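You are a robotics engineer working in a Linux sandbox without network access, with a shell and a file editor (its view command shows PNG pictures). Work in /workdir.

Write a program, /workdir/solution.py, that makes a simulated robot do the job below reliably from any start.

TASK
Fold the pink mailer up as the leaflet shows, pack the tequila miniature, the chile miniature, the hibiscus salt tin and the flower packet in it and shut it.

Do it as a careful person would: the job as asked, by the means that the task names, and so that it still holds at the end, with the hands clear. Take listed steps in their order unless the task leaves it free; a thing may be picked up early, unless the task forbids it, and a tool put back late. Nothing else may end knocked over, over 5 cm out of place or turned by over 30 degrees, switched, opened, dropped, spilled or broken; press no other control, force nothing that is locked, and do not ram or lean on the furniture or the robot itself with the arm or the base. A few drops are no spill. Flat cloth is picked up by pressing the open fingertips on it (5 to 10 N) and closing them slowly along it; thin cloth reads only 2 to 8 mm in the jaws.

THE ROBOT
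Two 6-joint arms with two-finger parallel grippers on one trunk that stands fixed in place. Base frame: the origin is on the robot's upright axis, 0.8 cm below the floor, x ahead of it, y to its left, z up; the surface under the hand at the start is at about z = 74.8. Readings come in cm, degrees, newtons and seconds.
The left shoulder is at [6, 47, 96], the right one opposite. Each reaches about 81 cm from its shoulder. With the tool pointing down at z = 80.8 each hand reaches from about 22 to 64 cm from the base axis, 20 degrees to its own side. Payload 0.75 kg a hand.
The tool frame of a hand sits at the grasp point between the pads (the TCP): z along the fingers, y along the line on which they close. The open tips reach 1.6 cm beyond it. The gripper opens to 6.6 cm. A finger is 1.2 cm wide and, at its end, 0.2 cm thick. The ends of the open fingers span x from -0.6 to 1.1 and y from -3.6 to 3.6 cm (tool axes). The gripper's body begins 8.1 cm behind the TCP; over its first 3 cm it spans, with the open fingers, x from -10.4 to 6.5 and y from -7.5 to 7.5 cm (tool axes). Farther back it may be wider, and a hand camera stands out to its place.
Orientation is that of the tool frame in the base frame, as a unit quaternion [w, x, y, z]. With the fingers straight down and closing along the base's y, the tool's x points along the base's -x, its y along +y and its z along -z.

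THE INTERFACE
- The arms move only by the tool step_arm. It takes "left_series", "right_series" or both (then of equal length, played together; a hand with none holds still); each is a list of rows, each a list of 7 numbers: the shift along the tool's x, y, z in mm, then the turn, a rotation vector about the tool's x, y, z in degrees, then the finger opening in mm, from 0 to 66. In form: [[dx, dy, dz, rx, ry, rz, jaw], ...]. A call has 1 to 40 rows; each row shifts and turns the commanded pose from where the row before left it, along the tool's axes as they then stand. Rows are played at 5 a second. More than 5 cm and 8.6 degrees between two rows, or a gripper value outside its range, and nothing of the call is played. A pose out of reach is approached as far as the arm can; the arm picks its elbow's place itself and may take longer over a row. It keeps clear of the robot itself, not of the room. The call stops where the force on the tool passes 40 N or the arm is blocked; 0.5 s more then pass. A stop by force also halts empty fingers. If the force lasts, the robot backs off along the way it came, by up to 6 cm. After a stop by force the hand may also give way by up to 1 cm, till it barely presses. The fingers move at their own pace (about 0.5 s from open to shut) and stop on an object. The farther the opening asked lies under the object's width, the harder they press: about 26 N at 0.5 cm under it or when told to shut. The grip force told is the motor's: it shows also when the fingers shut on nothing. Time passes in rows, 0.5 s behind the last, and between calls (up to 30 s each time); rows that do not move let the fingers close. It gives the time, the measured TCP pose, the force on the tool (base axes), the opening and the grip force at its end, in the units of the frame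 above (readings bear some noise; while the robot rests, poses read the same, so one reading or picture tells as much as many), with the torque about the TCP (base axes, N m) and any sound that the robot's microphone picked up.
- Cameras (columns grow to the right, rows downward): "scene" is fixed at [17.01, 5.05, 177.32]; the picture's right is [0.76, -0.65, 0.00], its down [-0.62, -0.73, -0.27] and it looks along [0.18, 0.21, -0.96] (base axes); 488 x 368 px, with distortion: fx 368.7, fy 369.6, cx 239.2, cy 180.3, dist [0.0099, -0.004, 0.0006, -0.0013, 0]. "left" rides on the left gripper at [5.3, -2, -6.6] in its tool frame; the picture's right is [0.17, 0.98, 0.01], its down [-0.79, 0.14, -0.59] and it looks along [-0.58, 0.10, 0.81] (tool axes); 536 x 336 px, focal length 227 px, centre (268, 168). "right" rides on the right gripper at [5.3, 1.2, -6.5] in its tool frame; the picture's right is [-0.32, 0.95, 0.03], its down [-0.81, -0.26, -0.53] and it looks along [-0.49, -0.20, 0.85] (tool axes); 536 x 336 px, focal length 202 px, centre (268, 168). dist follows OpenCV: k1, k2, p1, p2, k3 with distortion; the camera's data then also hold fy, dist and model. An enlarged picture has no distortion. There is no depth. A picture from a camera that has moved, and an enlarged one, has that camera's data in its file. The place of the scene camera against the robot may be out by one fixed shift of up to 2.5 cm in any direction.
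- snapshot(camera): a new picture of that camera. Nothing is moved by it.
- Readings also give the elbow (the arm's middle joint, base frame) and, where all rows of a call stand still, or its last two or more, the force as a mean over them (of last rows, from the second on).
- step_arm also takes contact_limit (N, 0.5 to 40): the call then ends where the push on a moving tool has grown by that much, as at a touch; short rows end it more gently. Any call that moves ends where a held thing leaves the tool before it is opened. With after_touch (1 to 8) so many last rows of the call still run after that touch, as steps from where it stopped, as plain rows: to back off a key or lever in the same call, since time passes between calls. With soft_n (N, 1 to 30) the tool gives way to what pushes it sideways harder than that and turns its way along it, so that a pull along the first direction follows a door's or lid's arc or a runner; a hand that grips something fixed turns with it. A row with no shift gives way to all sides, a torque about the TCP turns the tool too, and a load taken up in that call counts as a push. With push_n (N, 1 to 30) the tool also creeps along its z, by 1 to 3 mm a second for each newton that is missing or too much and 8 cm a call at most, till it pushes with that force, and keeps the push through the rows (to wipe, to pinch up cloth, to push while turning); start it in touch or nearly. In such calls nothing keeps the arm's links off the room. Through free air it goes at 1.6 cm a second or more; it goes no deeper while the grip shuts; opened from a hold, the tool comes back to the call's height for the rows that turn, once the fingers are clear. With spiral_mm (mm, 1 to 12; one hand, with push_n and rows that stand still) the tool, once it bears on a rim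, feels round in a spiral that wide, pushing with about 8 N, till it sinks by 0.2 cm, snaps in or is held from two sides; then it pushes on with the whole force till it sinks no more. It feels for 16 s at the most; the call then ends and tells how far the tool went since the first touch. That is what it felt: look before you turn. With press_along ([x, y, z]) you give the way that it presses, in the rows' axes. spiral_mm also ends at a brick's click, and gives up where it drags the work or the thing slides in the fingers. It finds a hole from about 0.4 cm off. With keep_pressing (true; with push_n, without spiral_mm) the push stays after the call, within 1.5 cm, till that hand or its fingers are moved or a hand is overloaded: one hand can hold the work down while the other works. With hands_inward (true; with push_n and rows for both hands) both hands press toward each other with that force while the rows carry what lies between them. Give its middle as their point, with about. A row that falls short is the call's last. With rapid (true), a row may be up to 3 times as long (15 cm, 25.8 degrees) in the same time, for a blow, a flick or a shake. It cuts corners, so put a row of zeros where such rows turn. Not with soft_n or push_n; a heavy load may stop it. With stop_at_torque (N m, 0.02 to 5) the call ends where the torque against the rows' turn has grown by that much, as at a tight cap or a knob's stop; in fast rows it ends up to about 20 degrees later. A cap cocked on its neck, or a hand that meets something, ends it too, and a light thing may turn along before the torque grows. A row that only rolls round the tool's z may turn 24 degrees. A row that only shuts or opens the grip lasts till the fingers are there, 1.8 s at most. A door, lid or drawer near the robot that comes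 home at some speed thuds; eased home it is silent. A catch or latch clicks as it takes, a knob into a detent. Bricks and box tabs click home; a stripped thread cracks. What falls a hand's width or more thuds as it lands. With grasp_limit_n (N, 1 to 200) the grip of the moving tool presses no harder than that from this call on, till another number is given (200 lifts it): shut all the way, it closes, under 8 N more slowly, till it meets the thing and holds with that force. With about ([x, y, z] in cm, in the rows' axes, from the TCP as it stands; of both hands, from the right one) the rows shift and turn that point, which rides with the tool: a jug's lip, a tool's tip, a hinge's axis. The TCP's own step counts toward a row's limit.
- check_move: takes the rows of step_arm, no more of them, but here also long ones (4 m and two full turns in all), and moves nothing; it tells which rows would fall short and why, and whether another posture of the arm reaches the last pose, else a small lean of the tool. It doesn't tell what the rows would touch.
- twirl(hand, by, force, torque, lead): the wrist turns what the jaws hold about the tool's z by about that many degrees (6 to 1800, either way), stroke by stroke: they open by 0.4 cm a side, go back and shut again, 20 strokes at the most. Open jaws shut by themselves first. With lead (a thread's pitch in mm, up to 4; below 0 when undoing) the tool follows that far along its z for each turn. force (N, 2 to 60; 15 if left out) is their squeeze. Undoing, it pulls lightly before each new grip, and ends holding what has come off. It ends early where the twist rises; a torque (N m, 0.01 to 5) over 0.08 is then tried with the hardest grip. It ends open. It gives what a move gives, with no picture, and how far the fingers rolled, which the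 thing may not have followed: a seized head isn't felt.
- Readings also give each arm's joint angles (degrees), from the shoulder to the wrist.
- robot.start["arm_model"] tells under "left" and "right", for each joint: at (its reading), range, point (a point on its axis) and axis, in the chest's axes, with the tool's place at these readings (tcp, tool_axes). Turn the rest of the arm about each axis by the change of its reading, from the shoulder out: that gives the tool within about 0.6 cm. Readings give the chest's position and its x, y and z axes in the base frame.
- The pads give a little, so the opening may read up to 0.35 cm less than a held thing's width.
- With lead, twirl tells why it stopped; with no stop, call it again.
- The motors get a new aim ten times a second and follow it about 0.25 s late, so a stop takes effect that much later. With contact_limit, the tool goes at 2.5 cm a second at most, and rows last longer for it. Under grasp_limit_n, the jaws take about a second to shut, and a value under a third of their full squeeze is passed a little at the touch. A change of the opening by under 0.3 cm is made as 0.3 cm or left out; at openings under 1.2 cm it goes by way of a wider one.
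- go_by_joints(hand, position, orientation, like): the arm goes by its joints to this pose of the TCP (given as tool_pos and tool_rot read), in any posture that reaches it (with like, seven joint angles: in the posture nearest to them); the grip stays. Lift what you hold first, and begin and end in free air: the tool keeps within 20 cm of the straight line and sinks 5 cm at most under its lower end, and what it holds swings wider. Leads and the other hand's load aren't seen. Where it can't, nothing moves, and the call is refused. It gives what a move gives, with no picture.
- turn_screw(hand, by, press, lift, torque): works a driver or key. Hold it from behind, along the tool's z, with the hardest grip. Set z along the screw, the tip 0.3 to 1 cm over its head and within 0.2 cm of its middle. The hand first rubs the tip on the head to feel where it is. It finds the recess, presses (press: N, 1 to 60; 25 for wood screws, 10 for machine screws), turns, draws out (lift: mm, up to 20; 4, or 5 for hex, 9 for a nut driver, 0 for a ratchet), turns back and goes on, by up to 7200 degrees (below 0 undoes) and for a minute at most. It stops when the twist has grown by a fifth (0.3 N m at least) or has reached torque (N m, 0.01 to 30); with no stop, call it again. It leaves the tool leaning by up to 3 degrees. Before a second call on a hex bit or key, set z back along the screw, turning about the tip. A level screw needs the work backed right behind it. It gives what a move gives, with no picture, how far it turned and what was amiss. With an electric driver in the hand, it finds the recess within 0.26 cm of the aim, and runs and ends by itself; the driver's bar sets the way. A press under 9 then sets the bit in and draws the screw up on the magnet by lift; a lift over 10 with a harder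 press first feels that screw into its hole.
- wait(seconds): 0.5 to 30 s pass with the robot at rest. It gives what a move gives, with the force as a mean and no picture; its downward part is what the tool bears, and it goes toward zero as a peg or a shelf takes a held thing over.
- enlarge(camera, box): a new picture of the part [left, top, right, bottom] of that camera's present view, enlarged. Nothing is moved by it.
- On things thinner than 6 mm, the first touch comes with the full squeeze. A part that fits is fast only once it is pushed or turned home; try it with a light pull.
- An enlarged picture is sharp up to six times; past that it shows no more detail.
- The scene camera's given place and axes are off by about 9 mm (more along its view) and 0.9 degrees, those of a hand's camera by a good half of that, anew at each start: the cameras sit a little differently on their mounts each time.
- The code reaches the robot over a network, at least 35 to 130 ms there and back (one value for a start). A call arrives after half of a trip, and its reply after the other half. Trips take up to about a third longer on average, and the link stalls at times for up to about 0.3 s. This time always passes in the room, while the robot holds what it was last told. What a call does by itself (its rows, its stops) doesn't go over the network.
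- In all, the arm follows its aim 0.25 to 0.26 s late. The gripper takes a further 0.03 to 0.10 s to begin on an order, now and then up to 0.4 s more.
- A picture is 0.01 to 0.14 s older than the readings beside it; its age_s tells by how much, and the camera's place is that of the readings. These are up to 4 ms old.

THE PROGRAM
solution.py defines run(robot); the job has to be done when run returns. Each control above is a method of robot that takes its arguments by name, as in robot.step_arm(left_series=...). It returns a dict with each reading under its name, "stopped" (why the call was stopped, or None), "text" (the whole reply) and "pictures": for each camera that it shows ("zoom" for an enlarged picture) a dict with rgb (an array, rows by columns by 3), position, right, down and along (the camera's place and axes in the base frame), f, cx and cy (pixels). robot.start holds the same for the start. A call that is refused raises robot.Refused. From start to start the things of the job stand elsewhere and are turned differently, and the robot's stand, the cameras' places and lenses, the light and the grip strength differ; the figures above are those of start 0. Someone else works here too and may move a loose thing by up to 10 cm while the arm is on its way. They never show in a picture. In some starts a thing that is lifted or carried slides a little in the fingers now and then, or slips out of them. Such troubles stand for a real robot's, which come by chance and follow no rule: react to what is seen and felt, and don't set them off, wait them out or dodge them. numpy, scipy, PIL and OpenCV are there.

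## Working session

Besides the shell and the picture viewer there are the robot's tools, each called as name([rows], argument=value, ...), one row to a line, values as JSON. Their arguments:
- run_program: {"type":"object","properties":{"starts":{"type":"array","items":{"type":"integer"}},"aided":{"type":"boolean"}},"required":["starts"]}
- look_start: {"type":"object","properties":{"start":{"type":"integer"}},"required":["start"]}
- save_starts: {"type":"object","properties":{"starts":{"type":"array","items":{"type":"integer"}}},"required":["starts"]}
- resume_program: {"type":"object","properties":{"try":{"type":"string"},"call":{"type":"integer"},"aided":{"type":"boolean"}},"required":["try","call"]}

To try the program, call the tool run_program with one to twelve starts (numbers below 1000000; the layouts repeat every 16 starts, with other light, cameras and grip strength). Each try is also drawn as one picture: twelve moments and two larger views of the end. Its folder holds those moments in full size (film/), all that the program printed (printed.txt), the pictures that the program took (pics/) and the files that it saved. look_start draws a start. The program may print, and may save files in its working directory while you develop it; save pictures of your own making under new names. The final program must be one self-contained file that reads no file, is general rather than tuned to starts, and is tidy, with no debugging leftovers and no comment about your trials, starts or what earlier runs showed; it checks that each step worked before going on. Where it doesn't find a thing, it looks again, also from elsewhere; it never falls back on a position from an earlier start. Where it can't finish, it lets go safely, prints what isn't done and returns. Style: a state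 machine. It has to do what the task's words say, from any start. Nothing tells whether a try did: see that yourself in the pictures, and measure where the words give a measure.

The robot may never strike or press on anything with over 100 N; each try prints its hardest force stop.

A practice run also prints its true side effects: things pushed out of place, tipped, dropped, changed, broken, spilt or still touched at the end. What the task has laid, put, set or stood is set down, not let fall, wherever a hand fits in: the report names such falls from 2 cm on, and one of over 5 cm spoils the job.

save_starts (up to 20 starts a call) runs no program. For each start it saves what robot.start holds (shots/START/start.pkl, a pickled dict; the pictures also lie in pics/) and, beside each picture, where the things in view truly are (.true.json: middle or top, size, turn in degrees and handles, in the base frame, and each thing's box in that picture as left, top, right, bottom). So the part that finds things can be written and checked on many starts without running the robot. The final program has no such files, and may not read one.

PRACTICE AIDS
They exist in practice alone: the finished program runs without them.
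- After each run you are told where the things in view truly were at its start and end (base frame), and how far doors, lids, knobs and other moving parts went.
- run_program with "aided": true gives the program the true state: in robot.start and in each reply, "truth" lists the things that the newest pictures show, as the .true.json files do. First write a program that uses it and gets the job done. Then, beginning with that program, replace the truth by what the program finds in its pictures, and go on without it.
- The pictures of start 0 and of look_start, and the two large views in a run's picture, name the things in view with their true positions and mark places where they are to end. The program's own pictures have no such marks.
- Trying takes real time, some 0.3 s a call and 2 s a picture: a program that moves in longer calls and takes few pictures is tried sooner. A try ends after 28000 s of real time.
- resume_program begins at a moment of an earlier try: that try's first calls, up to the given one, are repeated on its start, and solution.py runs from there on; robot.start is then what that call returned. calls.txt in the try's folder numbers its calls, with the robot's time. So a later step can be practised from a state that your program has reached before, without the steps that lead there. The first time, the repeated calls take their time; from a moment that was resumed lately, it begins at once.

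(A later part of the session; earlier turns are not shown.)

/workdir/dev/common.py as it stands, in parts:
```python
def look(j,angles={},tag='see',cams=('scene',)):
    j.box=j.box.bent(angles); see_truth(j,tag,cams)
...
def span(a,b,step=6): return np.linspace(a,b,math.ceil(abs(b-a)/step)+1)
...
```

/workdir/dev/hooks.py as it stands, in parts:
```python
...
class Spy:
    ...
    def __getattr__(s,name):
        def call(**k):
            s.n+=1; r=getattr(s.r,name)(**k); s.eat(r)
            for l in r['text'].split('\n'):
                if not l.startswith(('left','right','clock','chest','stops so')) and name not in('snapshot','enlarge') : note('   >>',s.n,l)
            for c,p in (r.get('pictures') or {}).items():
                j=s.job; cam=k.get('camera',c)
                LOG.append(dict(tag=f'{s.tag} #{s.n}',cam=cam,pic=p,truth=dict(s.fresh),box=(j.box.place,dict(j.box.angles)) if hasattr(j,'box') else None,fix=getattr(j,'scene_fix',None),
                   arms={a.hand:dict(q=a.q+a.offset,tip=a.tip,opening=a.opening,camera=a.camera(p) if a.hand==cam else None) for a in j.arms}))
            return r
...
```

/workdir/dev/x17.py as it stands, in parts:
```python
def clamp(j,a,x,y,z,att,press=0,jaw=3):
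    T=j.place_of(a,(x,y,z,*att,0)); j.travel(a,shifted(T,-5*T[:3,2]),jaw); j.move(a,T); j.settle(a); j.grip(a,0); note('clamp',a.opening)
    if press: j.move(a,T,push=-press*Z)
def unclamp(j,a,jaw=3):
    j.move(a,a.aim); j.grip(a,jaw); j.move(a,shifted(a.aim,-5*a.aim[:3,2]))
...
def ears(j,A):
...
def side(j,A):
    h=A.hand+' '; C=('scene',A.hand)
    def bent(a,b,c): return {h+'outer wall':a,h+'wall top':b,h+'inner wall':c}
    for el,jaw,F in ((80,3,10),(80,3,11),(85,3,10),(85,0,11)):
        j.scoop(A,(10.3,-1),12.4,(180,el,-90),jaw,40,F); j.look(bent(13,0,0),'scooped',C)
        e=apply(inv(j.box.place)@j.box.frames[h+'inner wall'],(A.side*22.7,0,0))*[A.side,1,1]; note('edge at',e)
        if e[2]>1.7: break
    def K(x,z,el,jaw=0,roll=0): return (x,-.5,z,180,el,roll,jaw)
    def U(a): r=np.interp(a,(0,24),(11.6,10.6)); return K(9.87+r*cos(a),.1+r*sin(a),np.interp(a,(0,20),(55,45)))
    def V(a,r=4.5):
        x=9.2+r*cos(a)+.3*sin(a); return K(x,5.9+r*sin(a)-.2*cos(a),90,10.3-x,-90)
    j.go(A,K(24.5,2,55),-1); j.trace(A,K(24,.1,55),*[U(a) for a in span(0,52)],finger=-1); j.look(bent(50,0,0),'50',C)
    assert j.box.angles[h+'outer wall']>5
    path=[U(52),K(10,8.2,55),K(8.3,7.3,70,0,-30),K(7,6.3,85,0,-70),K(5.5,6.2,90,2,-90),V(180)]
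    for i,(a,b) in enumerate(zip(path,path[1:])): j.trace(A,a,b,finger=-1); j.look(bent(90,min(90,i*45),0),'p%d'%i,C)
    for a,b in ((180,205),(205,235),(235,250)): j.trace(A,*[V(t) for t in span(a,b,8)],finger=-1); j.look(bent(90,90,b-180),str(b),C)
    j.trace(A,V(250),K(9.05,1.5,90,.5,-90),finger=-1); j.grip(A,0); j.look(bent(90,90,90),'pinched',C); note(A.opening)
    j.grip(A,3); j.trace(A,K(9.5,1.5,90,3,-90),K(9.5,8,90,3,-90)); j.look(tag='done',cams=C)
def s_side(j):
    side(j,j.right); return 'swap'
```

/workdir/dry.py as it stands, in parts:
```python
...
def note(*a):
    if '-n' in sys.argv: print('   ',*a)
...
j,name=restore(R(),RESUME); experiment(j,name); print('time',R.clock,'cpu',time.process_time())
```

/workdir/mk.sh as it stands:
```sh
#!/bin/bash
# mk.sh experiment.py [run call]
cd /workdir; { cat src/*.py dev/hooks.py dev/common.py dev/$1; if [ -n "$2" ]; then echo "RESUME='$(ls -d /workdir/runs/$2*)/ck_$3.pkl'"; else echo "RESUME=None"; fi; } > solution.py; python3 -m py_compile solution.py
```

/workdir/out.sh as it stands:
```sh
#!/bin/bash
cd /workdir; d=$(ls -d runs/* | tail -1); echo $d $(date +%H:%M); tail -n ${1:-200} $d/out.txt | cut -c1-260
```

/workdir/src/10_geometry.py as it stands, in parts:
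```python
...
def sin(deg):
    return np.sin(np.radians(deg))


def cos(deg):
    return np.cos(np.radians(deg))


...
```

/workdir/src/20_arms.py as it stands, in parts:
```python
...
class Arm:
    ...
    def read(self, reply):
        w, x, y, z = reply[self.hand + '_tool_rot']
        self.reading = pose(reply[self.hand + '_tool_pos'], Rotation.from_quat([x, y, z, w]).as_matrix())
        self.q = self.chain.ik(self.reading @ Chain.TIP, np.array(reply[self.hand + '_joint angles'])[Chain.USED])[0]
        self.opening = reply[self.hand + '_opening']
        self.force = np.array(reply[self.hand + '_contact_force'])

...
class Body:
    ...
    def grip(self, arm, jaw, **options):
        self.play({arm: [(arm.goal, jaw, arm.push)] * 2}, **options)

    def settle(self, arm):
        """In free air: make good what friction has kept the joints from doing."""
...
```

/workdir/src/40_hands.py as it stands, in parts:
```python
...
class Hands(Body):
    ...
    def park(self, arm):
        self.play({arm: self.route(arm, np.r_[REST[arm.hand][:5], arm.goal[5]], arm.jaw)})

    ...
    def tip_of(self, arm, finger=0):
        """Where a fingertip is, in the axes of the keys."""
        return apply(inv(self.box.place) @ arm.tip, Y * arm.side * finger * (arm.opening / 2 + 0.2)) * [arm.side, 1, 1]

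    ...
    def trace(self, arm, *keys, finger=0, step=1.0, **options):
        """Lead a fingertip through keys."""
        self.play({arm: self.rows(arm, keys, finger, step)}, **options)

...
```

```bash
cd /workdir && ./out.sh 60; ./sheet.py last -12: 4 400
```

```text
runs/047_start9 03:47
  land [-0.32 -0.16]
  edge [-0.03 -0.25]
  seat [-0.02 -0.25]
  up [4.06 7.41] -1.24
[197 383s] scooped: l [-4.2 -5.9  2.6] e[-0.1  0.1  0.1] r [22.3 -1.2  3.5] e[-0.3 -0.2  0.2] | BW=74 FW=90 RBE=77 RFE=87 RWT=5 | [34.1, 9.0, 74.4] -90.0 0
edge at [22.65 -0.    0.69]
  land [-0.24 -0.14]
  edge [ 0.06 -0.23]
  seat [ 0.07 -0.24]
  up [3.73 7.37] -1.02
[209 397s] scooped: l [-4.1 -5.9  2.6] e[-0.1  0.1  0.1] r [22.2 -1.2  3.6] e[-0.3 -0.2  0.3] | BW=74 FW=90 RBE=77 RFE=87 RIW=2 ROW=4 RWT=8 | [34.1, 9.0, 74.4] -90.0 0
edge at [22.44  0.    2.1 ]
[213 406s] 50: l [-4.1 -5.8  2.6] e[-0.1  0.1  0.1] r [16.5 -0.8  8.4] e[ 0.1 -0.1 -0.1] | FW=90 RBE=77 RFE=87 RIW=11 ROW=41 RWT=20 | [34.3, 9.2, 74.4] -89.0 0
[216 408s] p0: l [-4.1 -5.9  2.6] e[-0.1  0.1  0.1] r [10.3 -0.8  8.3] e[ 0.3 -0.1  0.1] | FW=90 RBE=88 RFE=89 RIW=7 ROW=85 RWT=16 | [34.3, 9.2, 74.4] -89.0 0
[219 410s] p1: l [-4.1 -5.9  2.6] e[-0.1  0.1  0.1] r [ 8.8 -0.5  7.5] e[0.4 0.2 0.2] | BW=74 FW=90 RBE=94 RFE=90 RIW=13 ROW=90 RWT=39 | [34.3, 9.2, 74.4] -89.0 0
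[222 413s] p2: l [-4.1 -5.9  2.6] e[-0.1  0.1  0.1] r [ 7.7 -0.1  6.7] e[0.5 0.5 0.5] | BW=75 FW=90 RBE=100 RFE=90 RIW=17 ROW=90 RWT=64 | [34.3, 9.2, 74.4] -89.0 0
[225 414s] p3: l [-4.1 -5.9  2.6] e[-0.1  0.1  0.1] r [7.2 0.3 6.6] e[0.5 0.8 0.4] | BW=76 FW=90 RBE=101 RFE=90 RIW=21 ROW=90 RWT=65 | [34.3, 9.2, 74.4] -89.0 0
[228 416s] p4: l [-4.1 -5.9  2.6] e[-0.1  0.1  0.1] r [7.6 0.  6.4] e[-0.1  0.5  0.3] | BW=76 FW=90 RBE=101 RFE=90 RIW=26 ROW=90 RWT=65 | [34.3, 9.2, 74.4] -89.0 0
[231 419s] 205: l [-4.1 -5.9  2.6] e[-0.1  0.1  0.1] r [7.7 0.  5. ] e[-0.2  0.5  0.8] | BW=76 FW=90 RBE=99 RFE=90 RIW=59 ROW=90 RWT=51 | [34.3, 9.2, 74.4] -89.0 0
[234 420s] 235: l [-4.1 -5.9  2.6] e[-0.1  0.1  0.1] r [ 8.1 -0.2  3.1] e[-0.5  0.3  0.7] | BW=76 FW=90 RBE=93 RFE=90 RIW=93 ROW=90 RWT=45 | [34.3, 9.2, 74.4] -89.0 0
[237 422s] 250: l [-4.1 -5.9  2.6] e[-0.1  0.1  0.1] r [ 8.5 -0.2  3. ] e[-0.6  0.3  1.2] | BW=76 FW=90 RBE=89 RFE=90 RIW=104 ROW=89 RWT=41 | [34.3, 9.2, 74.4] -89.0 0
[241 425s] pinched: l [-4.1 -5.9  2.6] e[-0.1  0.1  0.1] r [ 8.9 -0.2  3. ] e[-0.6  0.3  1.5] | BW=78 FW=90 RBE=89 RFE=90 RIW=114 ROW=90 RWT=42 | [34.3, 9.2, 74.4] -89.0 0
2.22
[245 428s] done: l [-4.  -6.   2.6] e[ 0.  -0.   0.1] r [ 9.6 -0.7  7.7] e[ 0.1 -0.2 -0.3] | FW=89 LID=-3 RBE=81 RFE=87 RIW=66 ROW=61 RWT=37 | [34.0, 8.8, 74.4] -90.0 0
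=== swap at call 245, 428s, cpu 1
/workdir/runs/047_start9 26
```

```bash
cd /workdir && python3 - <<'E'
s=open('dev/x17.py').read()
s=s.replace("def s_side(j):\n","FIRST='regrip'\ndef s_regrip(j):\n    L,R=j.arms\n    unclamp(j,L); j.look(); clamp(j,L,7.5,6.4,4.2,(180,32,0),0,4); j.trace(L,(7.5,5.7,4.2,180,32,0,0,0,0,-8)); j.look({'back wall':91},'anchored',('scene','right')); return 'side'\ndef s_side(j):\n")
s=s.replace("(10.3,-1),12.4,(180,el,-90),jaw,40,F","(10.3,0),12.4,(180,el,-90),jaw,50,F")
open('dev/x18.py','w').write(s)
E
./mk.sh x18.py 046 185 && ./dry.py -q
```

```text
unclamp:865 move l n=1 [ 50  23 120  32  24 111] mailer:fing 0.9@0
clamp:862 travel l n=39 [  14   31  118   83   56 -143] mailer:fing -0.1@38
clamp:862 move l n=6 [  20   37  114   90   53 -145] mailer:fing -0.8@4
clamp:862 grip l n=2 [  20   37  114   90   53 -145] mailer:fing -0.6@0
s_regrip:907 trace l n=1 [  20   36  116   91   53 -146] mailer:fing -0.2@0
== side
side:897 travel r n=15 [  34   27  123   74   30 -122] mailer:tip 0.5@0
side:900 trace r n=8 [ 50  30  98  45  32 -75] mailer:fing 0.9@3
side:900 trace r n=6 [ 55  36  83  16  45 -75] mailer:fing -1.0@5
side:900 trace r n=8 [  59   47   62    3   66 -102] mailer:rail -0.5@2
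side:900 trace r n=5 [  60   52   53    0   75 -120] mailer:cam 0.0@4
side:900 trace r n=7 [  60   50   57    0   73 -121] mailer:cam 0.0@6
side:901 trace r n=5 [  60   51   59    0   70 -121] mailer:cam -0.0@4
side:901 trace r n=5 [  59   51   62    0   67 -121] mailer:cam -0.1@4
side:901 trace r n=3 [  59   51   64    0   65 -121] mailer:cam -0.1@2
side:902 trace r n=5 [  59   50   65    0   64 -121] mailer:cam -0.1@4
side:902 grip r n=2 [  59   50   65    0   64 -121] mailer:cam -0.1@0
side:903 grip r n=2 [  59   50   65    0   64 -121] mailer:cam -0.1@0
side:903 trace r n=8 [  59   45   63    0   72 -121] mailer:cam -0.1@0
== swap
time 60.00000000000002 cpu 1.019524439
```

```bash
cd /workdir && sed -i 's/clamp(j,L,7.5,6.4,4.2,(180,32,0),0,4)/clamp(j,L,7.5,7,4.2,(180,32,0),0,6)/; s/return (x,-.5,z,180,el,roll,jaw)/return (x,-1.5,z,180,el,roll,jaw)/' dev/x18.py && ./mk.sh x18.py 046 185 && ./dry.py -q
```

```text
unclamp:865 move l n=1 [ 50  23 120  32  24 111] mailer:fing 0.9@0
clamp:862 move l n=6 [  20   37  113   89   53 -144] mailer:rail 0.3@5
clamp:862 grip l n=2 [  20   37  113   89   53 -144] mailer:fing -1.1@0
s_regrip:907 trace l n=2 [  20   36  116   91   53 -146] mailer:fing -0.6@0
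== side
side:897 travel r n=15 [  35   26  125   76   29 -124] mailer:tip 0.5@0
side:900 trace r n=8 [ 51  29 100  46  31 -75] mailer:fing 0.9@3
side:900 trace r n=6 [ 56  35  85  16  44 -74] mailer:fing -1.0@5
side:900 trace r n=8 [  60   46   64    3   65 -101] mailer:rail 0.4@1
side:901 trace r n=5 [  60   50   61    0   69 -120] mailer:cam 1.0@4
side:901 trace r n=5 [  60   50   64    0   66 -120] mailer:cam 0.9@4
side:901 trace r n=3 [  60   50   66    0   64 -120] mailer:cam 0.9@2
side:902 trace r n=5 [  60   49   68    0   63 -121] mailer:fing 0.8@4
side:902 grip r n=2 [  60   49   68    0   63 -121] mailer:fing 0.6@0
side:903 grip r n=2 [  60   49   68    0   63 -121] mailer:cam 0.9@0
side:903 trace r n=8 [  60   44   65    0   71 -121] mailer:cam 0.9@0
== swap
time 60.20000000000002 cpu 0.97224319
```

resume_program(try="046_start9", call=185, aided=true)

```text
start 9: the program ran to its end; ended at 447 s after 72 calls; force stops 0; side effects: kit box back is still touched; kit box left dust is still touched; kit box right inner is still touched; picture: runs/048_start9/film.png
truly, at the start (base frame, cm): pink mailer middle [31.8, 16.8, 74.4], turned -39.0 degrees; tequila miniature middle [22.1, 50.1, 75.2], turned 34.0 degrees; pink mailer inside top [32.1, 17.1, 74.5], turned -39.0 degrees; chile miniature middle [27.6, -9.7, 75.2], turned -47.0 degrees; hibiscus salt tin middle [40.2, 48.9, 75.1], turned 177.0 degrees; flower packet middle [42.7, -13.9, 75.2], turned -4.0 degrees; pink mailer front wall middle [26.2, 9.8, 74.4], turned to 0.0 degrees (shut 90.0, open 0.0); pink mailer right front ear middle [35.7, 2.3, 74.4], turned to -0.0 degrees (shut 90.0, open 0.0); pink mailer right outer wall middle [41.9, 8.7, 74.4], turned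 to -0.0 degrees (shut 90.0, open 0.0); pink mailer right wall top middle [44.5, 6.6, 74.4], turned to 0.0 degrees (shut 90.0, open 0.0); pink mailer left front ear middle [16.8, 17.5, 74.4], turned to -0.0 degrees (shut 90.0, open 0.0); pink mailer right inner wall middle [47.1, 4.5, 74.4], turned to 0.0 degrees (shut 90.0, open 0.0); pink mailer left lid wing middle [34.5, 37.5, 74.4], turned to 0.0 degrees (shut 90.0, open 0.0); pink mailer left back ear middle [27.9, 31.2, 74.4], turned to 0.0 degrees (shut 90.0, open 0.0); pink mailer left outer wall middle [21.8, 24.8, 74.4], turned to -0.0 degrees (shut 90.0, open 0.0); pink mailer back wall middle [37.4, 23.7, 74.4], turned to -0.0 degrees (shut 90.0, open 0.0)
truly, at the end (base frame, cm): pink mailer middle [33.9, 9.1, 74.4], turned -90.0 degrees; tequila miniature middle [22.1, 50.1, 75.2], turned 34.0 degrees; pink mailer inside top [34.3, 9.1, 74.6], turned -90.0 degrees; chile miniature middle [25.4, -17.8, 75.2], turned -89.0 degrees; flower packet middle [39.7, -20.7, 75.2], turned -3.0 degrees; pink mailer right inner wall middle [33.9, -0.6, 81.2], turned to 39.1 degrees (shut 90.0, open 0.0); pink mailer left back ear middle [39.9, 21.2, 77.4], turned to -0.7 degrees (shut 90.0, open 0.0); pink mailer right wall top middle [33.9, -3.6, 79.9], turned to 61.9 degrees (shut 90.0, open 0.0); pink mailer right front ear middle [30.3, -0.6, 77.6], turned to 86.8 degrees (shut 90.0, open 0.0); pink mailer left lid wing middle [40.6, 20.0, 86.3], turned to -1.6 degrees (shut 90.0, open 0.0); pink mailer back wall middle [39.8, 9.1, 77.5], turned to 89.4 degrees (shut 90.0, open 0.0); pink mailer left outer wall middle [33.9, 22.0, 74.4], turned to -0.0 degrees (shut 90.0, open 0.0); pink mailer right lid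 wing middle [40.5, -1.9, 86.3], turned to 0.6 degrees (shut 90.0, open 0.0); pink mailer lid middle [40.5, 9.1, 86.2], turned to -5.7 degrees (shut 90.0, open 0.0); pink mailer left wall top middle [33.9, 25.4, 74.5], turned to -0.0 degrees (shut 90.0, open 0.0); pink mailer front wall middle [27.7, 9.1, 77.4], turned to 83.8 degrees (shut 90.0, open 0.0)
truly, parts that move: pink mailer front wall turns from 90 (shut) to 0 (open) degrees: 0 at the start, 0 to 89.6 on the way, 83.8 at the end; pink mailer right front ear turns from 90 (shut) to 0 (open) degrees: -0 at the start, -0 to 91 on the way, 86.8 at the end; pink mailer right outer wall turns from 90 (shut) to 0 (open) degrees: -0 at the start, -0 to 90.4 on the way, 59.8 at the end; pink mailer right wall top turns from 90 (shut) to 0 (open) degrees: 0 at the start, 0 to 99.2 on the way, 61.9 at the end; pink mailer left front ear turns from 90 (shut) to 0 (open) degrees: -0 at the start, -0.5 to -0 on the way, -0.5 at the end; pink mailer right inner wall turns from 90 (shut) to 0 (open) degrees: 0 at the start, -0.9 to 72.1 on the way, 39.1 at the end; pink mailer left lid wing turns from 90 (shut) to 0 (open) degrees: 0 at the start, -1.8 to 2.1 on the way, -1.6 at the end; pink mailer left back ear turns from 90 (shut) to 0 (open) degrees: 0 at the start, -0.7 to 0 on the way, -0.7 at the end
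```

```bash
cd /workdir && ./out.sh 60; ./sheet.py last 1,2,-14: 4 400
```

```text
runs/048_start9 03:52
[189 370s] see: l [-5.9 -5.9  7.3] e[-0.1  0.1  0.1] r [13.7 -0.   3. ] e[-0.3 -0.2  0. ] | FW=84 RBE=77 RFE=87 | [34.2, 9.0, 74.4] -90.0 0
clamp 0.2
[198 385s] anchored: l [-7.6  6.1  4.4] e[-0.1  0.4  0.2] r [13.7 -0.   3. ] e[-0.3 -0.2  0. ] | BW=90 LLW=-2 LID=-7 RBE=77 RFE=87 | [34.4, 9.0, 74.4] -89.0 0
=== side at call 198, 385s, cpu 1
  land [-0.17 -0.04]
  land [-0.1  -0.15]
  edge [-0.02 -0.23]
  seat [-0.02 -0.23]
  up [5.27 8.78] -1.09
[211 403s] scooped: l [-7.7  6.1  4.4] e[-0.4  0.5  0.2] r [22.1 -0.2  3.7] e[-0.4 -0.2  0.4] | BW=90 LID=-6 RBE=77 | [34.3, 9.5, 74.4] -90.0 0
edge at [22.7 -0.   0.2]
  land [-0.32 -0.2 ]
  edge [-0.07 -0.24]
  seat [-0.06 -0.24]
  up [5.   8.72] -0.96
[221 416s] scooped: l [-7.4  5.9  4.3] e[-0.4  0.4  0.1] r [22.1 -0.2  3.6] e[-0.4 -0.2  0.3] | BW=89 LLW=1 LID=-5 RBE=77 ROW=6 RWT=8 | [34.0, 9.6, 74.4] -91.0 0
edge at [22.46  0.    2.16]
[225 425s] 50: l [-7.5  6.1  4.3] e[-0.5  0.5  0.1] r [16.6 -1.9  8.4] e[ 0.2 -0.2 -0.1] | BW=88 LID=-5 RFE=87 RIW=9 ROW=42 RWT=22 | [34.0, 9.6, 74.4] -91.0 0
[228 427s] p0: l [-7.4  6.1  4.3] e[-0.4  0.4  0.1] r [10.2 -1.8  8.3] e[ 0.2 -0.1  0.1] | BW=89 LID=-5 RBE=89 RFE=89 RIW=4 ROW=86 RWT=16 | [34.0, 9.6, 74.4] -91.0 0
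[231 429s] p1: l [-7.4  6.1  4.3] e[-0.4  0.4  0.1] r [ 8.8 -1.5  7.5] e[0.4 0.2 0.2] | BW=89 LID=-5 RBE=90 RFE=90 RIW=10 ROW=90 RWT=41 | [34.0, 9.6, 74.4] -91.0 0
[234 432s] p2: l [-7.4  6.1  4.3] e[-0.4  0.4  0.1] r [ 7.6 -1.1  6.6] e[0.4 0.4 0.3] | BW=89 FW=83 RBE=90 RFE=90 RIW=10 ROW=90 RWT=72 | [34.0, 9.6, 74.4] -91.0 0
[237 433s] p3: l [-7.4  6.1  4.3] e[-0.4  0.4  0.1] r [ 7.1 -1.   6.5] e[0.4 0.5 0.3] | BW=89 FW=84 RBE=90 RFE=90 RIW=9 ROW=90 RWT=77 | [34.0, 9.6, 74.4] -91.0 0
[240 436s] p4: l [-7.4  6.1  4.3] e[-0.4  0.4  0.1] r [ 7.7 -1.3  6.2] e[-0.   0.2  0.1] | BW=89 FW=84 RBE=89 RFE=89 RIW=9 ROW=89 RWT=83 | [34.0, 9.5, 74.4] -91.0 0
[243 437s] 205: l [-7.4  6.   4.3] e[-0.4  0.4  0.1] r [ 7.7 -1.4  4.8] e[-0.2  0.1  0.6] | BW=89 FW=84 RBE=90 RFE=90 RIW=18 ROW=89 RWT=91 | [34.0, 9.5, 74.4] -91.0 0
[246 439s] 235: l [-7.4  6.1  4.3] e[-0.3  0.4  0.1] r [ 8.2 -1.4  3. ] e[-0.4  0.1  0.7] | BW=89 FW=86 LID=-5 RBE=90 RFE=91 RIW=37 ROW=90 RWT=99 | [34.0, 9.5, 74.4] -91.0 0
[249 441s] 250: l [-7.4  6.1  4.3] e[-0.4  0.4  0.1] r [ 8.8 -1.4  2.2] e[-0.3  0.1  0.4] | BW=89 FW=86 LID=-5 RBE=90 RFE=90 RIW=55 ROW=90 RWT=99 | [34.0, 9.5, 74.4] -91.0 0
[253 443s] pinched: l [-7.4  6.   4.3] e[-0.3  0.4  0.1] r [ 9.  -1.4  2.2] e[-0.5  0.1  0.7] | BW=89 FW=85 LID=-6 RBE=90 RFE=89 RIW=72 ROW=89 RWT=91 | [34.0, 9.5, 74.4] -91.0 0
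2.03
[257 447s] done: l [-7.2  5.8  4.3] e[-0.   0.1  0.1] r [ 9.7 -1.6  7.6] e[ 0.2 -0.1 -0.4] | BW=89 LLW=-2 LID=-6 RBE=87 RFE=87 RIW=39 ROW=60 RWT=62 | [33.9, 9.1, 74.4] -90.0 0
=== swap at call 257, 447s, cpu 1
/workdir/runs/048_start9 29
```

View /workdir/v/a.png

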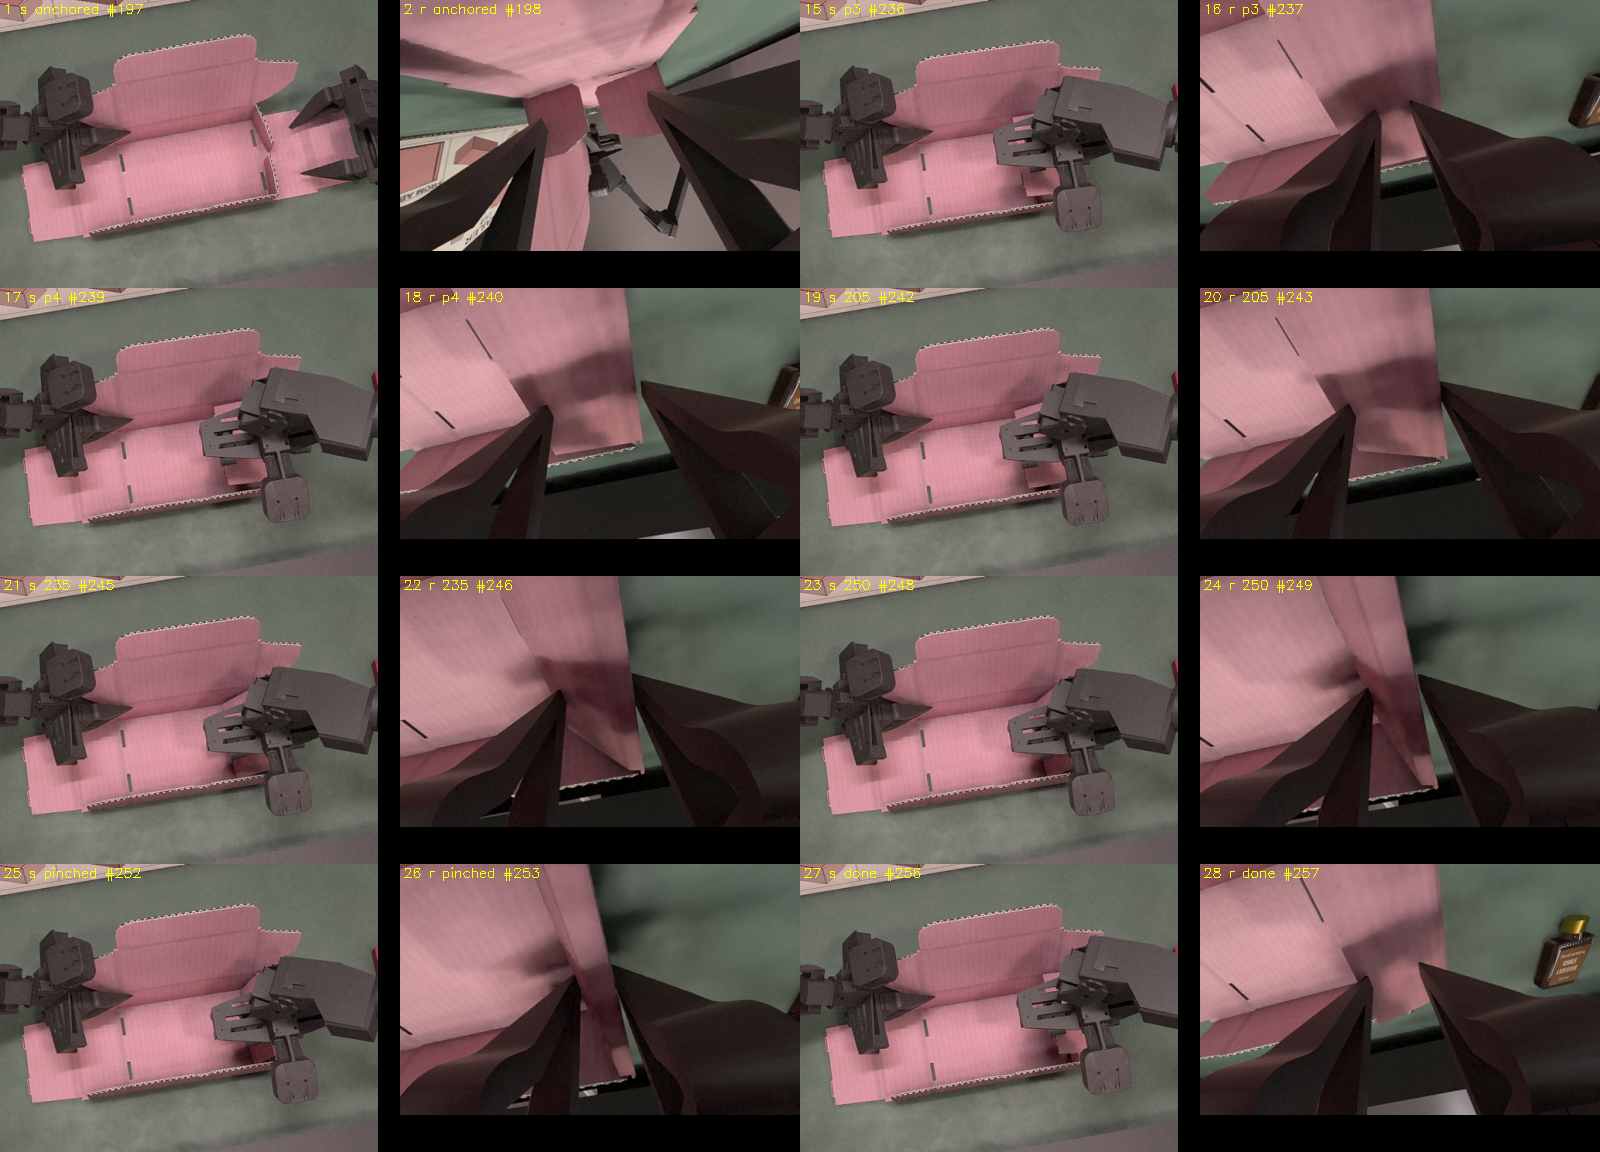

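```bash
cd /workdir && python3 - <<'E'
import json,glob,pickle
T=json.load(open(glob.glob('shots/15/pics/*scene.true.json')[0]))
T=T if isinstance(T,list) else T.get('things',T)
for t in T:
    if any(k in t['name'] for k in('wall','ear','inside')) or t['name']=='pink mailer': print({k:v for k,v in t.items() if k not in('box',)})
L=pickle.load(open('runs/048_start9/log.pkl','rb'))
print()
for e in L[25:27]:
  for n,t in e['truth'].items():
    if 'right' in n and 'wing' not in n: print({k:v for k,v in t.items() if k not in('box',)})
E
```

```text
{'name': 'pink mailer', 'centre': [29.7, 21.7, 73.9], 'size': [19.6, 11.8, 0.3], 'yaw': -90.0, 'tilt': 0, 'foot_top_z': [73.7, 74.0]}
{'name': 'pink mailer inside', 'top': [30.1, 21.7, 74.0], 'size': [15.2, 9.1], 'yaw': -90.0}
{'name': 'pink mailer right inner wall', 'centre': [29.5, 2.1, 73.9], 'handles': [[29.5, -0.2, 73.9]], 'moves': 'turns', 'axis': [-1.0, 0.01, 0.0], 'pivot': [29.6, 5.1, 73.9], 'now': 0.0, 'shut_open': [90.0, 0.0]}
{'name': 'pink mailer right wall top', 'centre': [29.6, 5.4, 73.9], 'moves': 'turns', 'axis': [-1.0, 0.01, 0.0], 'pivot': [29.6, 5.8, 73.9], 'now': 0.0, 'shut_open': [90.0, 0.0]}
{'name': 'pink mailer right outer wall', 'centre': [29.6, 8.8, 73.9], 'moves': 'turns', 'axis': [-1.0, 0.01, 0.0], 'pivot': [29.6, 11.9, 73.9], 'now': -0.0, 'shut_open': [90.0, 0.0]}
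{'name': 'pink mailer right front ear', 'centre': [20.8, 9.6, 73.9], 'handles': [[21.2, 7.6, 73.9]], 'moves': 'turns', 'axis': [-1.0, 0.01, 0.0], 'pivot': [20.6, 12.3, 73.9], 'now': -0.0, 'shut_open': [90.0, 0.0]}
{'name': 'pink mailer right back ear', 'centre': [38.4, 9.5, 73.9], 'handles': [[38.0, 7.4, 73.9]], 'moves': 'turns', 'axis': [-1.0, 0.01, 0.0], 'pivot': [38.6, 12.1, 73.9], 'now': 0.0, 'shut_open': [90.0, 0.0]}
{'name': 'pink mailer front wall', 'centre': [20.8, 21.8, 73.9], 'moves': 'turns', 'axis': [0.01, 1.0, 0.0], 'pivot': [23.8, 21.7, 73.9], 'now': 0.0, 'shut_open': [90.0, 0.0]}
{'name': 'pink mailer back wall', 'centre': [38.6, 21.6, 73.9], 'moves': 'turns', 'axis': [-0.01, -1.0, 0.0], 'pivot': [35.6, 21.6, 73.9], 'now': -0.0, 'shut_open': [90.0, 0.0]}
{'name': 'pink mailer left wall top', 'centre': [29.8, 38.0, 73.9], 'moves': 'turns', 'axis': [1.0, -0.01, 0.0], 'pivot': [29.8, 37.6, 73.9], 'now': 0.0, 'shut_open': [90.0, 0.0]}
{'name': 'pink mailer left inner wall', 'centre': [29.8, 41.3, 73.9], 'handles': [[29.8, 43.5, 73.9]], 'moves': 'turns', 'axis': [1.0, -0.01, 0.0], 'pivot': [29.8, 38.3, 73.9], 'now': 0.0, 'shut_open': [90.0, 0.0]}

{'name': 'pink mailer right front ear', 'centre': [30.4, 0.0, 77.5], 'handles': [[32.5, -0.1, 77.3]], 'moves': 'turns', 'axis': [-0.09, 0.0, 1.0], 'pivot': [27.8, 0.0, 77.5], 'now': 89.4, 'shut_open': [90.0, 0.0]}
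{'name': 'pink mailer right inner wall', 'centre': [34.0, 1.1, 77.6], 'handles': [[34.0, 1.8, 75.5]], 'moves': 'turns', 'axis': [-1.0, 0.01, 0.0], 'pivot': [33.9, 0.2, 80.5], 'now': 72.0, 'shut_open': [90.0, 0.0]}
{'name': 'pink mailer right outer wall', 'centre': [33.9, -0.4, 77.4], 'moves': 'turns', 'axis': [-1.0, 0.01, 0.0], 'pivot': [33.9, -0.4, 74.4], 'now': 89.0, 'shut_open': [90.0, 0.0]}
{'name': 'pink mailer right wall top', 'centre': [33.9, -0.1, 80.5], 'moves': 'turns', 'axis': [-1.0, 0.01, 0.0], 'pivot': [33.9, -0.5, 80.5], 'now': 91.3, 'shut_open': [90.0, 0.0]}
{'name': 'pink mailer right back ear', 'centre': [37.3, -0.1, 77.3], 'handles': [[35.2, -0.1, 77.0]], 'moves': 'turns', 'axis': [-0.01, 0.0, -1.0], 'pivot': [39.9, -0.1, 77.5], 'now': 89.5, 'shut_open': [90.0, 0.0]}
{'name': 'pink mailer right front ear', 'centre': [30.4, 0.0, 77.5], 'handles': [[32.5, -0.1, 77.3]], 'moves': 'turns', 'axis': [-0.09, 0.0, 1.0], 'pivot': [27.8, 0.0, 77.5], 'now': 89.4, 'shut_open': [90.0, 0.0]}
{'name': 'pink mailer right inner wall', 'centre': [34.0, 1.1, 77.6], 'handles': [[34.0, 1.8, 75.5]], 'moves': 'turns', 'axis': [-1.0, 0.01, 0.0], 'pivot': [33.9, 0.2, 80.5], 'now': 72.1, 'shut_open': [90.0, 0.0]}
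{'name': 'pink mailer right outer wall', 'centre': [33.9, -0.4, 77.4], 'moves': 'turns', 'axis': [-1.0, 0.01, 0.0], 'pivot': [33.9, -0.4, 74.4], 'now': 89.0, 'shut_open': [90.0, 0.0]}
{'name': 'pink mailer right wall top', 'centre': [33.9, -0.1, 80.5], 'moves': 'turns', 'axis': [-1.0, 0.01, 0.0], 'pivot': [33.9, -0.5, 80.5], 'now': 91.3, 'shut_open': [90.0, 0.0]}
{'name': 'pink mailer right back ear', 'centre': [37.3, -0.1, 77.3], 'handles': [[35.2, -0.1, 77.0]], 'moves': 'turns', 'axis': [-0.01, 0.0, -1.0], 'pivot': [39.9, -0.1, 77.5], 'now': 89.5, 'shut_open': [90.0, 0.0]}
```

```bash
cd /workdir && python3 - <<'E'
s=open('dev/x18.py').read()
a=s.index("    for a,b in ((180,205)"); b=s.index("FIRST=")
s=s[:a]+'''def s_side(j):
    side(j,j.right); return 'roll'
def s_roll(j):
    A=j.right; C=('scene',A.hand); y=-1.5
    def K(x,z,jaw=None,el=90): return (x,y,z,180,el,-90,10.1-x if jaw is None else jaw)
    def V(a,r): return K(9.2+r*cos(a)+.3*sin(a),5.9+r*sin(a)-.2*cos(a))
    def rad(): p=j.tip_of(A,-1); return math.hypot(p[0]-9.2,p[2]-5.9)
    def see(t): j.look(tag=t,cams=C); note('   r',rad(),'open',A.opening,A.force)
    j.trace(A,*[V(t,4.8) for t in span(180,215,8)],finger=-1); see('215'); r=rad()
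    j.trace(A,*[V(t,r) for t in span(215,245,8)],finger=-1); see('245'); r=rad()
    for lift,el in ((0,90),(.4,90),(.8,90),(0,100),(0,80)):
        j.trace(A,V(245,r-lift),K(8.9,5.9-r+lift,.9,el),finger=-1); j.grip(A,0); see(f'pinch {lift} {el}')
        if A.opening<1.3: break
        j.grip(A,2.6); j.trace(A,V(245,r),finger=-1)
    j.grip(A,3); j.trace(A,K(9.5,2,3),K(9.5,8,3)); see('done')
    return 'swap'
'''
s=s.replace("j.trace(A,a,b,finger=-1); j.look(bent(90,min(90,i*45),0),'p%d'%i,C)","j.trace(A,a,b,finger=-1)")
open('dev/x19.py','w').write(s)
E
./mk.sh x19.py 048 198
```

```text
(no output)
```

resume_program(try="048_start9", call=198, aided=true)

```text
start 9: the program ran to its end; ended at 457 s after 61 calls; force stops 0; side effects: kit box back is still touched; kit box left dust is still touched; picture: runs/049_start9/film.png
truly, at the start (base frame, cm): pink mailer middle [31.8, 16.8, 74.4], turned -39.0 degrees; tequila miniature middle [22.1, 50.1, 75.2], turned 34.0 degrees; pink mailer inside top [32.1, 17.1, 74.5], turned -39.0 degrees; chile miniature middle [27.6, -9.7, 75.2], turned -47.0 degrees; hibiscus salt tin middle [40.2, 48.9, 75.1], turned 177.0 degrees; flower packet middle [42.7, -13.9, 75.2], turned -4.0 degrees; pink mailer front wall middle [26.2, 9.8, 74.4], turned to 0.0 degrees (shut 90.0, open 0.0); pink mailer right front ear middle [35.7, 2.3, 74.4], turned to -0.0 degrees (shut 90.0, open 0.0); pink mailer right outer wall middle [41.9, 8.7, 74.4], turned to -0.0 degrees (shut 90.0, open 0.0); pink mailer right wall top middle [44.5, 6.6, 74.4], turned to 0.0 degrees (shut 90.0, open 0.0); pink mailer left front ear middle [16.8, 17.5, 74.4], turned to -0.0 degrees (shut 90.0, open 0.0); pink mailer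 right inner wall middle [47.1, 4.5, 74.4], turned to 0.0 degrees (shut 90.0, open 0.0); pink mailer left lid wing middle [34.5, 37.5, 74.4], turned to 0.0 degrees (shut 90.0, open 0.0); pink mailer left back ear middle [27.9, 31.2, 74.4], turned to 0.0 degrees (shut 90.0, open 0.0); pink mailer left outer wall middle [21.8, 24.8, 74.4], turned to -0.0 degrees (shut 90.0, open 0.0); pink mailer back wall middle [37.4, 23.7, 74.4], turned to -0.0 degrees (shut 90.0, open 0.0)
truly, at the end (base frame, cm): pink mailer middle [33.9, 9.3, 74.4], turned -90.0 degrees; tequila miniature middle [22.1, 50.1, 75.2], turned 34.0 degrees; pink mailer inside top [34.3, 9.3, 74.5], turned -90.0 degrees; chile miniature middle [25.4, -17.8, 75.2], turned -89.0 degrees; flower packet middle [39.7, -20.7, 75.2], turned -3.0 degrees; pink mailer right wall top middle [33.9, -0.2, 80.5], turned to 79.1 degrees (shut 90.0, open 0.0); pink mailer left back ear middle [40.0, 21.4, 77.3], turned to -0.7 degrees (shut 90.0, open 0.0); pink mailer right front ear middle [30.3, -0.1, 77.5], turned to 89.5 degrees (shut 90.0, open 0.0); pink mailer right inner wall middle [33.9, 0.2, 77.6], turned to 100.1 degrees (shut 90.0, open 0.0); pink mailer right outer wall middle [33.9, -0.5, 77.4], turned to 89.6 degrees (shut 90.0, open 0.0); pink mailer left lid wing middle [40.7, 20.2, 86.3], turned to -0.6 degrees (shut 90.0, open 0.0); pink mailer right lid wing middle [40.5, -1.7, 86.3], turned to 0.6 degrees (shut 90.0, open 0.0); pink mailer back wall middle [39.9, 9.3, 77.5], turned to 89.1 degrees (shut 90.0, open 0.0); pink mailer left outer wall middle [34.1, 22.2, 74.4], turned to -0.0 degrees (shut 90.0, open 0.0); pink mailer lid middle [40.6, 9.3, 86.2], turned to -5.4 degrees (shut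 90.0, open 0.0); pink mailer left wall top middle [34.1, 25.6, 74.4], turned to -0.0 degrees (shut 90.0, open 0.0)
truly, parts that move: pink mailer front wall turns from 90 (shut) to 0 (open) degrees: 0 at the start, 0 to 89.6 on the way, 84 at the end; pink mailer right front ear turns from 90 (shut) to 0 (open) degrees: -0 at the start, -0 to 92 on the way, 89.5 at the end; pink mailer right outer wall turns from 90 (shut) to 0 (open) degrees: -0 at the start, -0 to 90.4 on the way, 89.6 at the end; pink mailer right wall top turns from 90 (shut) to 0 (open) degrees: 0 at the start, 0 to 98.6 on the way, 79.1 at the end; pink mailer left front ear turns from 90 (shut) to 0 (open) degrees: -0 at the start, -0.5 to -0 on the way, -0.5 at the end; pink mailer right inner wall turns from 90 (shut) to 0 (open) degrees: 0 at the start, -0.6 to 104.1 on the way, 100.1 at the end; pink mailer left lid wing turns from 90 (shut) to 0 (open) degrees: 0 at the start, -1.8 to 2.4 on the way, -0.6 at the end; pink mailer left back ear turns from 90 (shut) to 0 (open) degrees: 0 at the start, -0.7 to 0 on the way, -0.7 at the end
```

```bash
cd /workdir && ./out.sh 40
```

```text
runs/049_start9 03:56
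  land [-0.23 -0.08]
  land [-0.19 -0.18]
  edge [-0.02 -0.23]
  seat [-0.02 -0.23]
  up [5.46 8.86] -1.14
[211 403s] scooped: l [-7.8  6.1  4.3] e[-0.4  0.5  0.1] r [22.2 -0.2  3.6] e[-0.4 -0.2  0.3] | BW=90 LID=-6 RBE=77 | [34.3, 9.5, 74.4] -90.0 0
edge at [22.69  0.    0.26]
  land [-0.13  0.  ]
  land [-0.18 -0.18]
  edge [-0.07 -0.24]
  seat [-0.08 -0.24]
  up [5.02 8.63] -1.04
[224 418s] scooped: l [-7.4  5.9  4.3] e[-0.4  0.4  0.1] r [22.2 -0.2  3.6] e[-0.3 -0.2  0.3] | BW=88 LLW=2 LID=-5 RBE=77 ROW=6 RWT=7 | [33.9, 9.6, 74.4] -91.0 0
edge at [22.44  0.    2.25]
[228 427s] 50: l [-7.5  6.2  4.3] e[-0.4  0.4  0.1] r [16.5 -1.8  8.4] e[ 0.1 -0.1 -0.1] | BW=88 LLW=1 LID=-5 RFE=87 RIW=8 ROW=43 RWT=20 | [33.9, 9.6, 74.4] -91.0 0
=== roll at call 233, 437s, cpu 1
[236 439s] 215: l [-7.4  6.1  4.3] e[-0.4  0.3  0.1] r [ 7.6 -1.2  4. ] e[-0.2  0.3  0.6] | BW=89 FW=85 LID=-5 RBE=90 RFE=92 RIW=25 ROW=90 RWT=93 | [33.9, 9.5, 74.4] -91.0 0
   r 4.76 open 4.99 [1.1 1.  5. ]
[239 441s] 245: l [-7.5  6.1  4.3] e[-0.4  0.3  0.1] r [ 8.5 -1.2  2.1] e[-0.2  0.3  0.4] | BW=89 FW=86 LID=-5 RBE=90 RFE=90 RIW=52 ROW=90 RWT=99 | [34.0, 9.5, 74.4] -91.0 0
   r 4.58 open 3.31 [ 5.4  9.2 -1.1]
[243 444s] pinch 0 90: l [-7.4  6.   4.3] e[-0.3  0.3  0.1] r [ 9.  -1.3  2. ] e[-0.5  0.2  0.7] | BW=89 FW=85 LID=-5 RBE=90 RFE=89 RIW=74 ROW=89 RWT=90 | [34.0, 9.5, 74.4] -91.0 0
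   r 4.12 open 2.03 [5.  9.9 0.6]
[249 448s] pinch 0.4 90: l [-7.3  6.   4.3] e[-0.2  0.3  0.1] r [ 9.3 -1.4  2.1] e[-0.3  0.1  0.4] | BW=89 FW=84 LID=-6 RBE=90 RFE=90 RIW=84 ROW=90 RWT=83 | [33.9, 9.3, 74.4] -91.0 0
   r 3.97 open 1.83 [5.6 8.8 0.6]
[255 453s] pinch 0.8 90: l [-7.5  6.1  4.3] e[-0.2  0.3  0.1] r [ 9.6 -1.4  2.3] e[0.1 0.1 0.1] | BW=89 FW=84 LID=-5 RBE=90 RFE=90 RIW=104 ROW=90 RWT=76 | [33.9, 9.4, 74.4] -91.0 0
   r 3.65 open 0.82 [ 0.4  1.2 -0.2]
[259 457s] done: l [-7.4  6.1  4.3] e[-0.2  0.2  0.1] r [ 9.8 -1.5  7.7] e[ 0.3 -0.  -0.3] | BW=89 LID=-5 RBE=90 RFE=90 RIW=100 ROW=90 RWT=79 | [33.9, 9.3, 74.4] -90.0 0
   r 2.1 open 3.04 [ 0.3  0.2 -4.2]
=== swap at call 259, 457s, cpu 1
```

```bash
cd /workdir && python3 - <<'E'
s=open('dev/x19.py').read()
a=s.index("def s_side(j)")
s=s[:a]+'''def roll(j,A):
    C=('scene',A.hand); y=-1.5; h=A.hand+' '
    def K(x,z,jaw=None,el=90): return (x,y,z,180,el,-90,10.1-x if jaw is None else jaw)
    def V(a,r): return K(9.2+r*cos(a)+.3*sin(a),5.9+r*sin(a)-.2*cos(a))
    def see(t): j.look(tag=t,cams=C); note('   open',A.opening,A.force)
    j.trace(A,*[V(t,np.interp(t,(180,245),(4.8,4.3))) for t in span(180,245,8)],finger=-1); see('245')
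    for z in (2.3,2.6,2.9):
        j.trace(A,V(245,4.2),K(8.9,z,.9),finger=-1); j.grip(A,0); see(f'pinch {z}')
        if A.opening<1.3: break
        j.grip(A,2.6); j.trace(A,V(245,4.3),finger=-1)
    j.box=j.box.bent({h+'outer wall':90,h+'wall top':90,h+'inner wall':90,h+'front ear':90,h+'back ear':90})
    j.grip(A,3); j.trace(A,K(9.5,2,3),K(9.5,8,3)); see('done')
def seat(j,A):
    K=lambda z,F=0:(9.3,-1.5,z,180,90,-90,0,0,0,-F)
    j.heard=''; j.trace(A,K(8),K(6.6)); j.settle(A); j.trace(A,K(6.3,3),K(6.1,8)); j.look(tag='8N',cams=('scene',A.hand)); j.trace(A,K(6.1,15)); j.look(tag='15N',cams=('scene',A.hand)); j.trace(A,K(6.3),K(8)); j.look(tag='seated',cams=('scene',A.hand)); note('click' in j.heard)
def s_swap(j):
    L,R=j.arms
    seat(j,R); clamp(j,R,9.5,-1.5,3,(180,90,-90),8); unclamp(j,L); j.trace(L,(19,5.9,10,180,32,0,3)); j.look(tag='free',cams=('scene','left'))
    ears(j,L); return 'side2'
def s_side2(j):
    side(j,j.left); return 'roll2'
def s_roll2(j):
    L,R=j.arms
    roll(j,L); seat(j,L); unclamp(j,R); j.park(L); j.park(R); j.look(tag='parked',cams=('scene','left','right')); return 'pack'
'''
open('dev/x20.py','w').write(s)
E
sed -i "s/if not l.startswith(('left','right','clock','chest','stops so'))/if not l.startswith(('left_','right_','clock','chest','stops so'))/" dev/hooks.py; ./mk.sh x20.py 049 259; ./dry.py -q
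```

```text
unclamp:865 move l n=1 [  20   36  116   91   53 -146] mailer:fing -0.9@0
unclamp:865 grip l n=2 [  20   36  116   91   53 -146] mailer:rail 0.2@0
unclamp:865 move l n=5 [  14   30  119   84   56 -144] mailer:fing 0.5@0
ears:881 trace l n=22 [  16   30  136   95   52 -163] mailer:rail 1.0@13
ears:881 trace l n=22 [  14   33  126   87   53 -154] mailer:rail -0.2@15
ears:883 trace l n=9 [  24   34  127   99   51 -157] mailer:rail -0.0@8
ears:883 trace l n=8 [  12   32  131   90   55 -160] mailer:rail -0.0@0
== side2Traceback (most recent call last):
  File "/workdir/./dry.py", line 33, in <module>
    j,name=restore(R(),RESUME); experiment(j,name); print('time',R.clock,'cpu',time.process_time())
                                ~~~~~~~~~~^^^^^^^^
  File "<string>", line 859, in experiment
  File "<string>", line 921, in s_side2
  File "<string>", line 890, in side
  File "<string>", line 676, in scoop
  File "<string>", line 650, in trace
  File "<string>", line 641, in rows
  File "<string>", line 219, in line
Trouble: the left hand cannot reach [34.7 30.5 75.1]
```

```bash
cd /workdir && sed -i 's/12.4,(180,el,-90),jaw,50,F/12.4,(180,el,-90*A.side),jaw,50,F/' dev/x20.py; ./mk.sh x20.py 049 259; ./dry.py -q | tail -n +8
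```

```text
== side2
side:897 travel l n=17 [   3   20  138   63   40 -144] mailer:tip 0.6@0
side:900 trace l n=8 [  30   13  128   60   35 -110] mailer:fing 0.9@3
== roll2
== pack
time 91.19999999999999 cpu 1.03316752
```

resume_program(try="049_start9", call=259, aided=true)

```text
start 9: the program ran to its end; ended at 600 s after 116 calls; force stops 0; side effects: none; picture: runs/050_start9/film.png
truly, at the start (base frame, cm): pink mailer middle [31.8, 16.8, 74.4], turned -39.0 degrees; tequila miniature middle [22.1, 50.1, 75.2], turned 34.0 degrees; pink mailer inside top [32.1, 17.1, 74.5], turned -39.0 degrees; chile miniature middle [27.6, -9.7, 75.2], turned -47.0 degrees; hibiscus salt tin middle [40.2, 48.9, 75.1], turned 177.0 degrees; flower packet middle [42.7, -13.9, 75.2], turned -4.0 degrees; pink mailer front wall middle [26.2, 9.8, 74.4], turned to 0.0 degrees (shut 90.0, open 0.0); pink mailer right front ear middle [35.7, 2.3, 74.4], turned to -0.0 degrees (shut 90.0, open 0.0); pink mailer right outer wall middle [41.9, 8.7, 74.4], turned to -0.0 degrees (shut 90.0, open 0.0); pink mailer right wall top middle [44.5, 6.6, 74.4], turned to 0.0 degrees (shut 90.0, open 0.0); pink mailer left front ear middle [16.8, 17.5, 74.4], turned to -0.0 degrees (shut 90.0, open 0.0); pink mailer right inner wall middle [47.1, 4.5, 74.4], turned to 0.0 degrees (shut 90.0, open 0.0); pink mailer left lid wing middle [34.5, 37.5, 74.4], turned to 0.0 degrees (shut 90.0, open 0.0); pink mailer left back ear middle [27.9, 31.2, 74.4], turned to 0.0 degrees (shut 90.0, open 0.0); pink mailer left outer wall middle [21.8, 24.8, 74.4], turned to -0.0 degrees (shut 90.0, open 0.0); pink mailer back wall middle [37.4, 23.7, 74.4], turned to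 -0.0 degrees (shut 90.0, open 0.0)
truly, at the end (base frame, cm): pink mailer middle [34.2, 8.8, 74.4], turned -91.0 degrees; tequila miniature middle [22.1, 50.1, 75.2], turned 34.0 degrees; pink mailer inside top [34.6, 8.8, 74.5], turned -91.0 degrees; chile miniature middle [25.4, -17.8, 75.2], turned -89.0 degrees; hibiscus salt tin middle [40.2, 48.9, 75.1], turned 177.0 degrees; flower packet middle [39.7, -20.7, 75.2], turned -3.0 degrees; pink mailer left lid wing middle [40.9, 19.6, 86.3], turned to -0.9 degrees (shut 90.0, open 0.0); pink mailer right lid wing middle [40.6, -2.3, 86.3], turned to 0.6 degrees (shut 90.0, open 0.0); pink mailer left wall top middle [34.3, 18.3, 80.5], turned to 80.7 degrees (shut 90.0, open 0.0); pink mailer tuck flap middle [41.7, 8.7, 94.6], turned to -1.2 degrees (shut 90.0, open 0.0); pink mailer right wall top middle [34.1, -0.8, 80.5], turned to 81.9 degrees (shut 90.0, open 0.0); pink mailer left outer wall middle [34.3, 18.6, 77.4], turned to 89.6 degrees (shut 90.0, open 0.0); pink mailer left front ear middle [31.0, 18.3, 77.3], turned to 89.5 degrees (shut 90.0, open 0.0); pink mailer left inner wall middle [34.3, 17.9, 77.6], turned to 98.5 degrees (shut 90.0, open 0.0); pink mailer left back ear middle [37.6, 18.2, 77.3], turned to 89.5 degrees (shut 90.0, open 0.0); pink mailer right outer wall middle [34.1, -1.1, 77.4], turned to 89.6 degrees (shut 90.0, open 0.0)
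truly, parts that move: pink mailer front wall turns from 90 (shut) to 0 (open) degrees: 0 at the start, 0 to 89.2 on the way, 89.1 at the end; pink mailer right front ear turns from 90 (shut) to 0 (open) degrees: -0 at the start, -0 to 92 on the way, 89.5 at the end; pink mailer right outer wall turns from 90 (shut) to 0 (open) degrees: -0 at the start, -0 to 90.4 on the way, 89.6 at the end; pink mailer right wall top turns from 90 (shut) to 0 (open) degrees: 0 at the start, 0 to 98.6 on the way, 81.9 at the end; pink mailer left front ear turns from 90 (shut) to 0 (open) degrees: -0 at the start, -0.5 to 137.5 on the way, 89.5 at the end; pink mailer right inner wall turns from 90 (shut) to 0 (open) degrees: 0 at the start, -0.6 to 104.1 on the way, 97.4 at the end; pink mailer left lid wing turns from 90 (shut) to 0 (open) degrees: 0 at the start, -1.8 to 2.4 on the way, -0.9 at the end; pink mailer left back ear turns from 90 (shut) to 0 (open) degrees: 0 at the start, -0.7 to 137.7 on the way, 89.5 at the end
```

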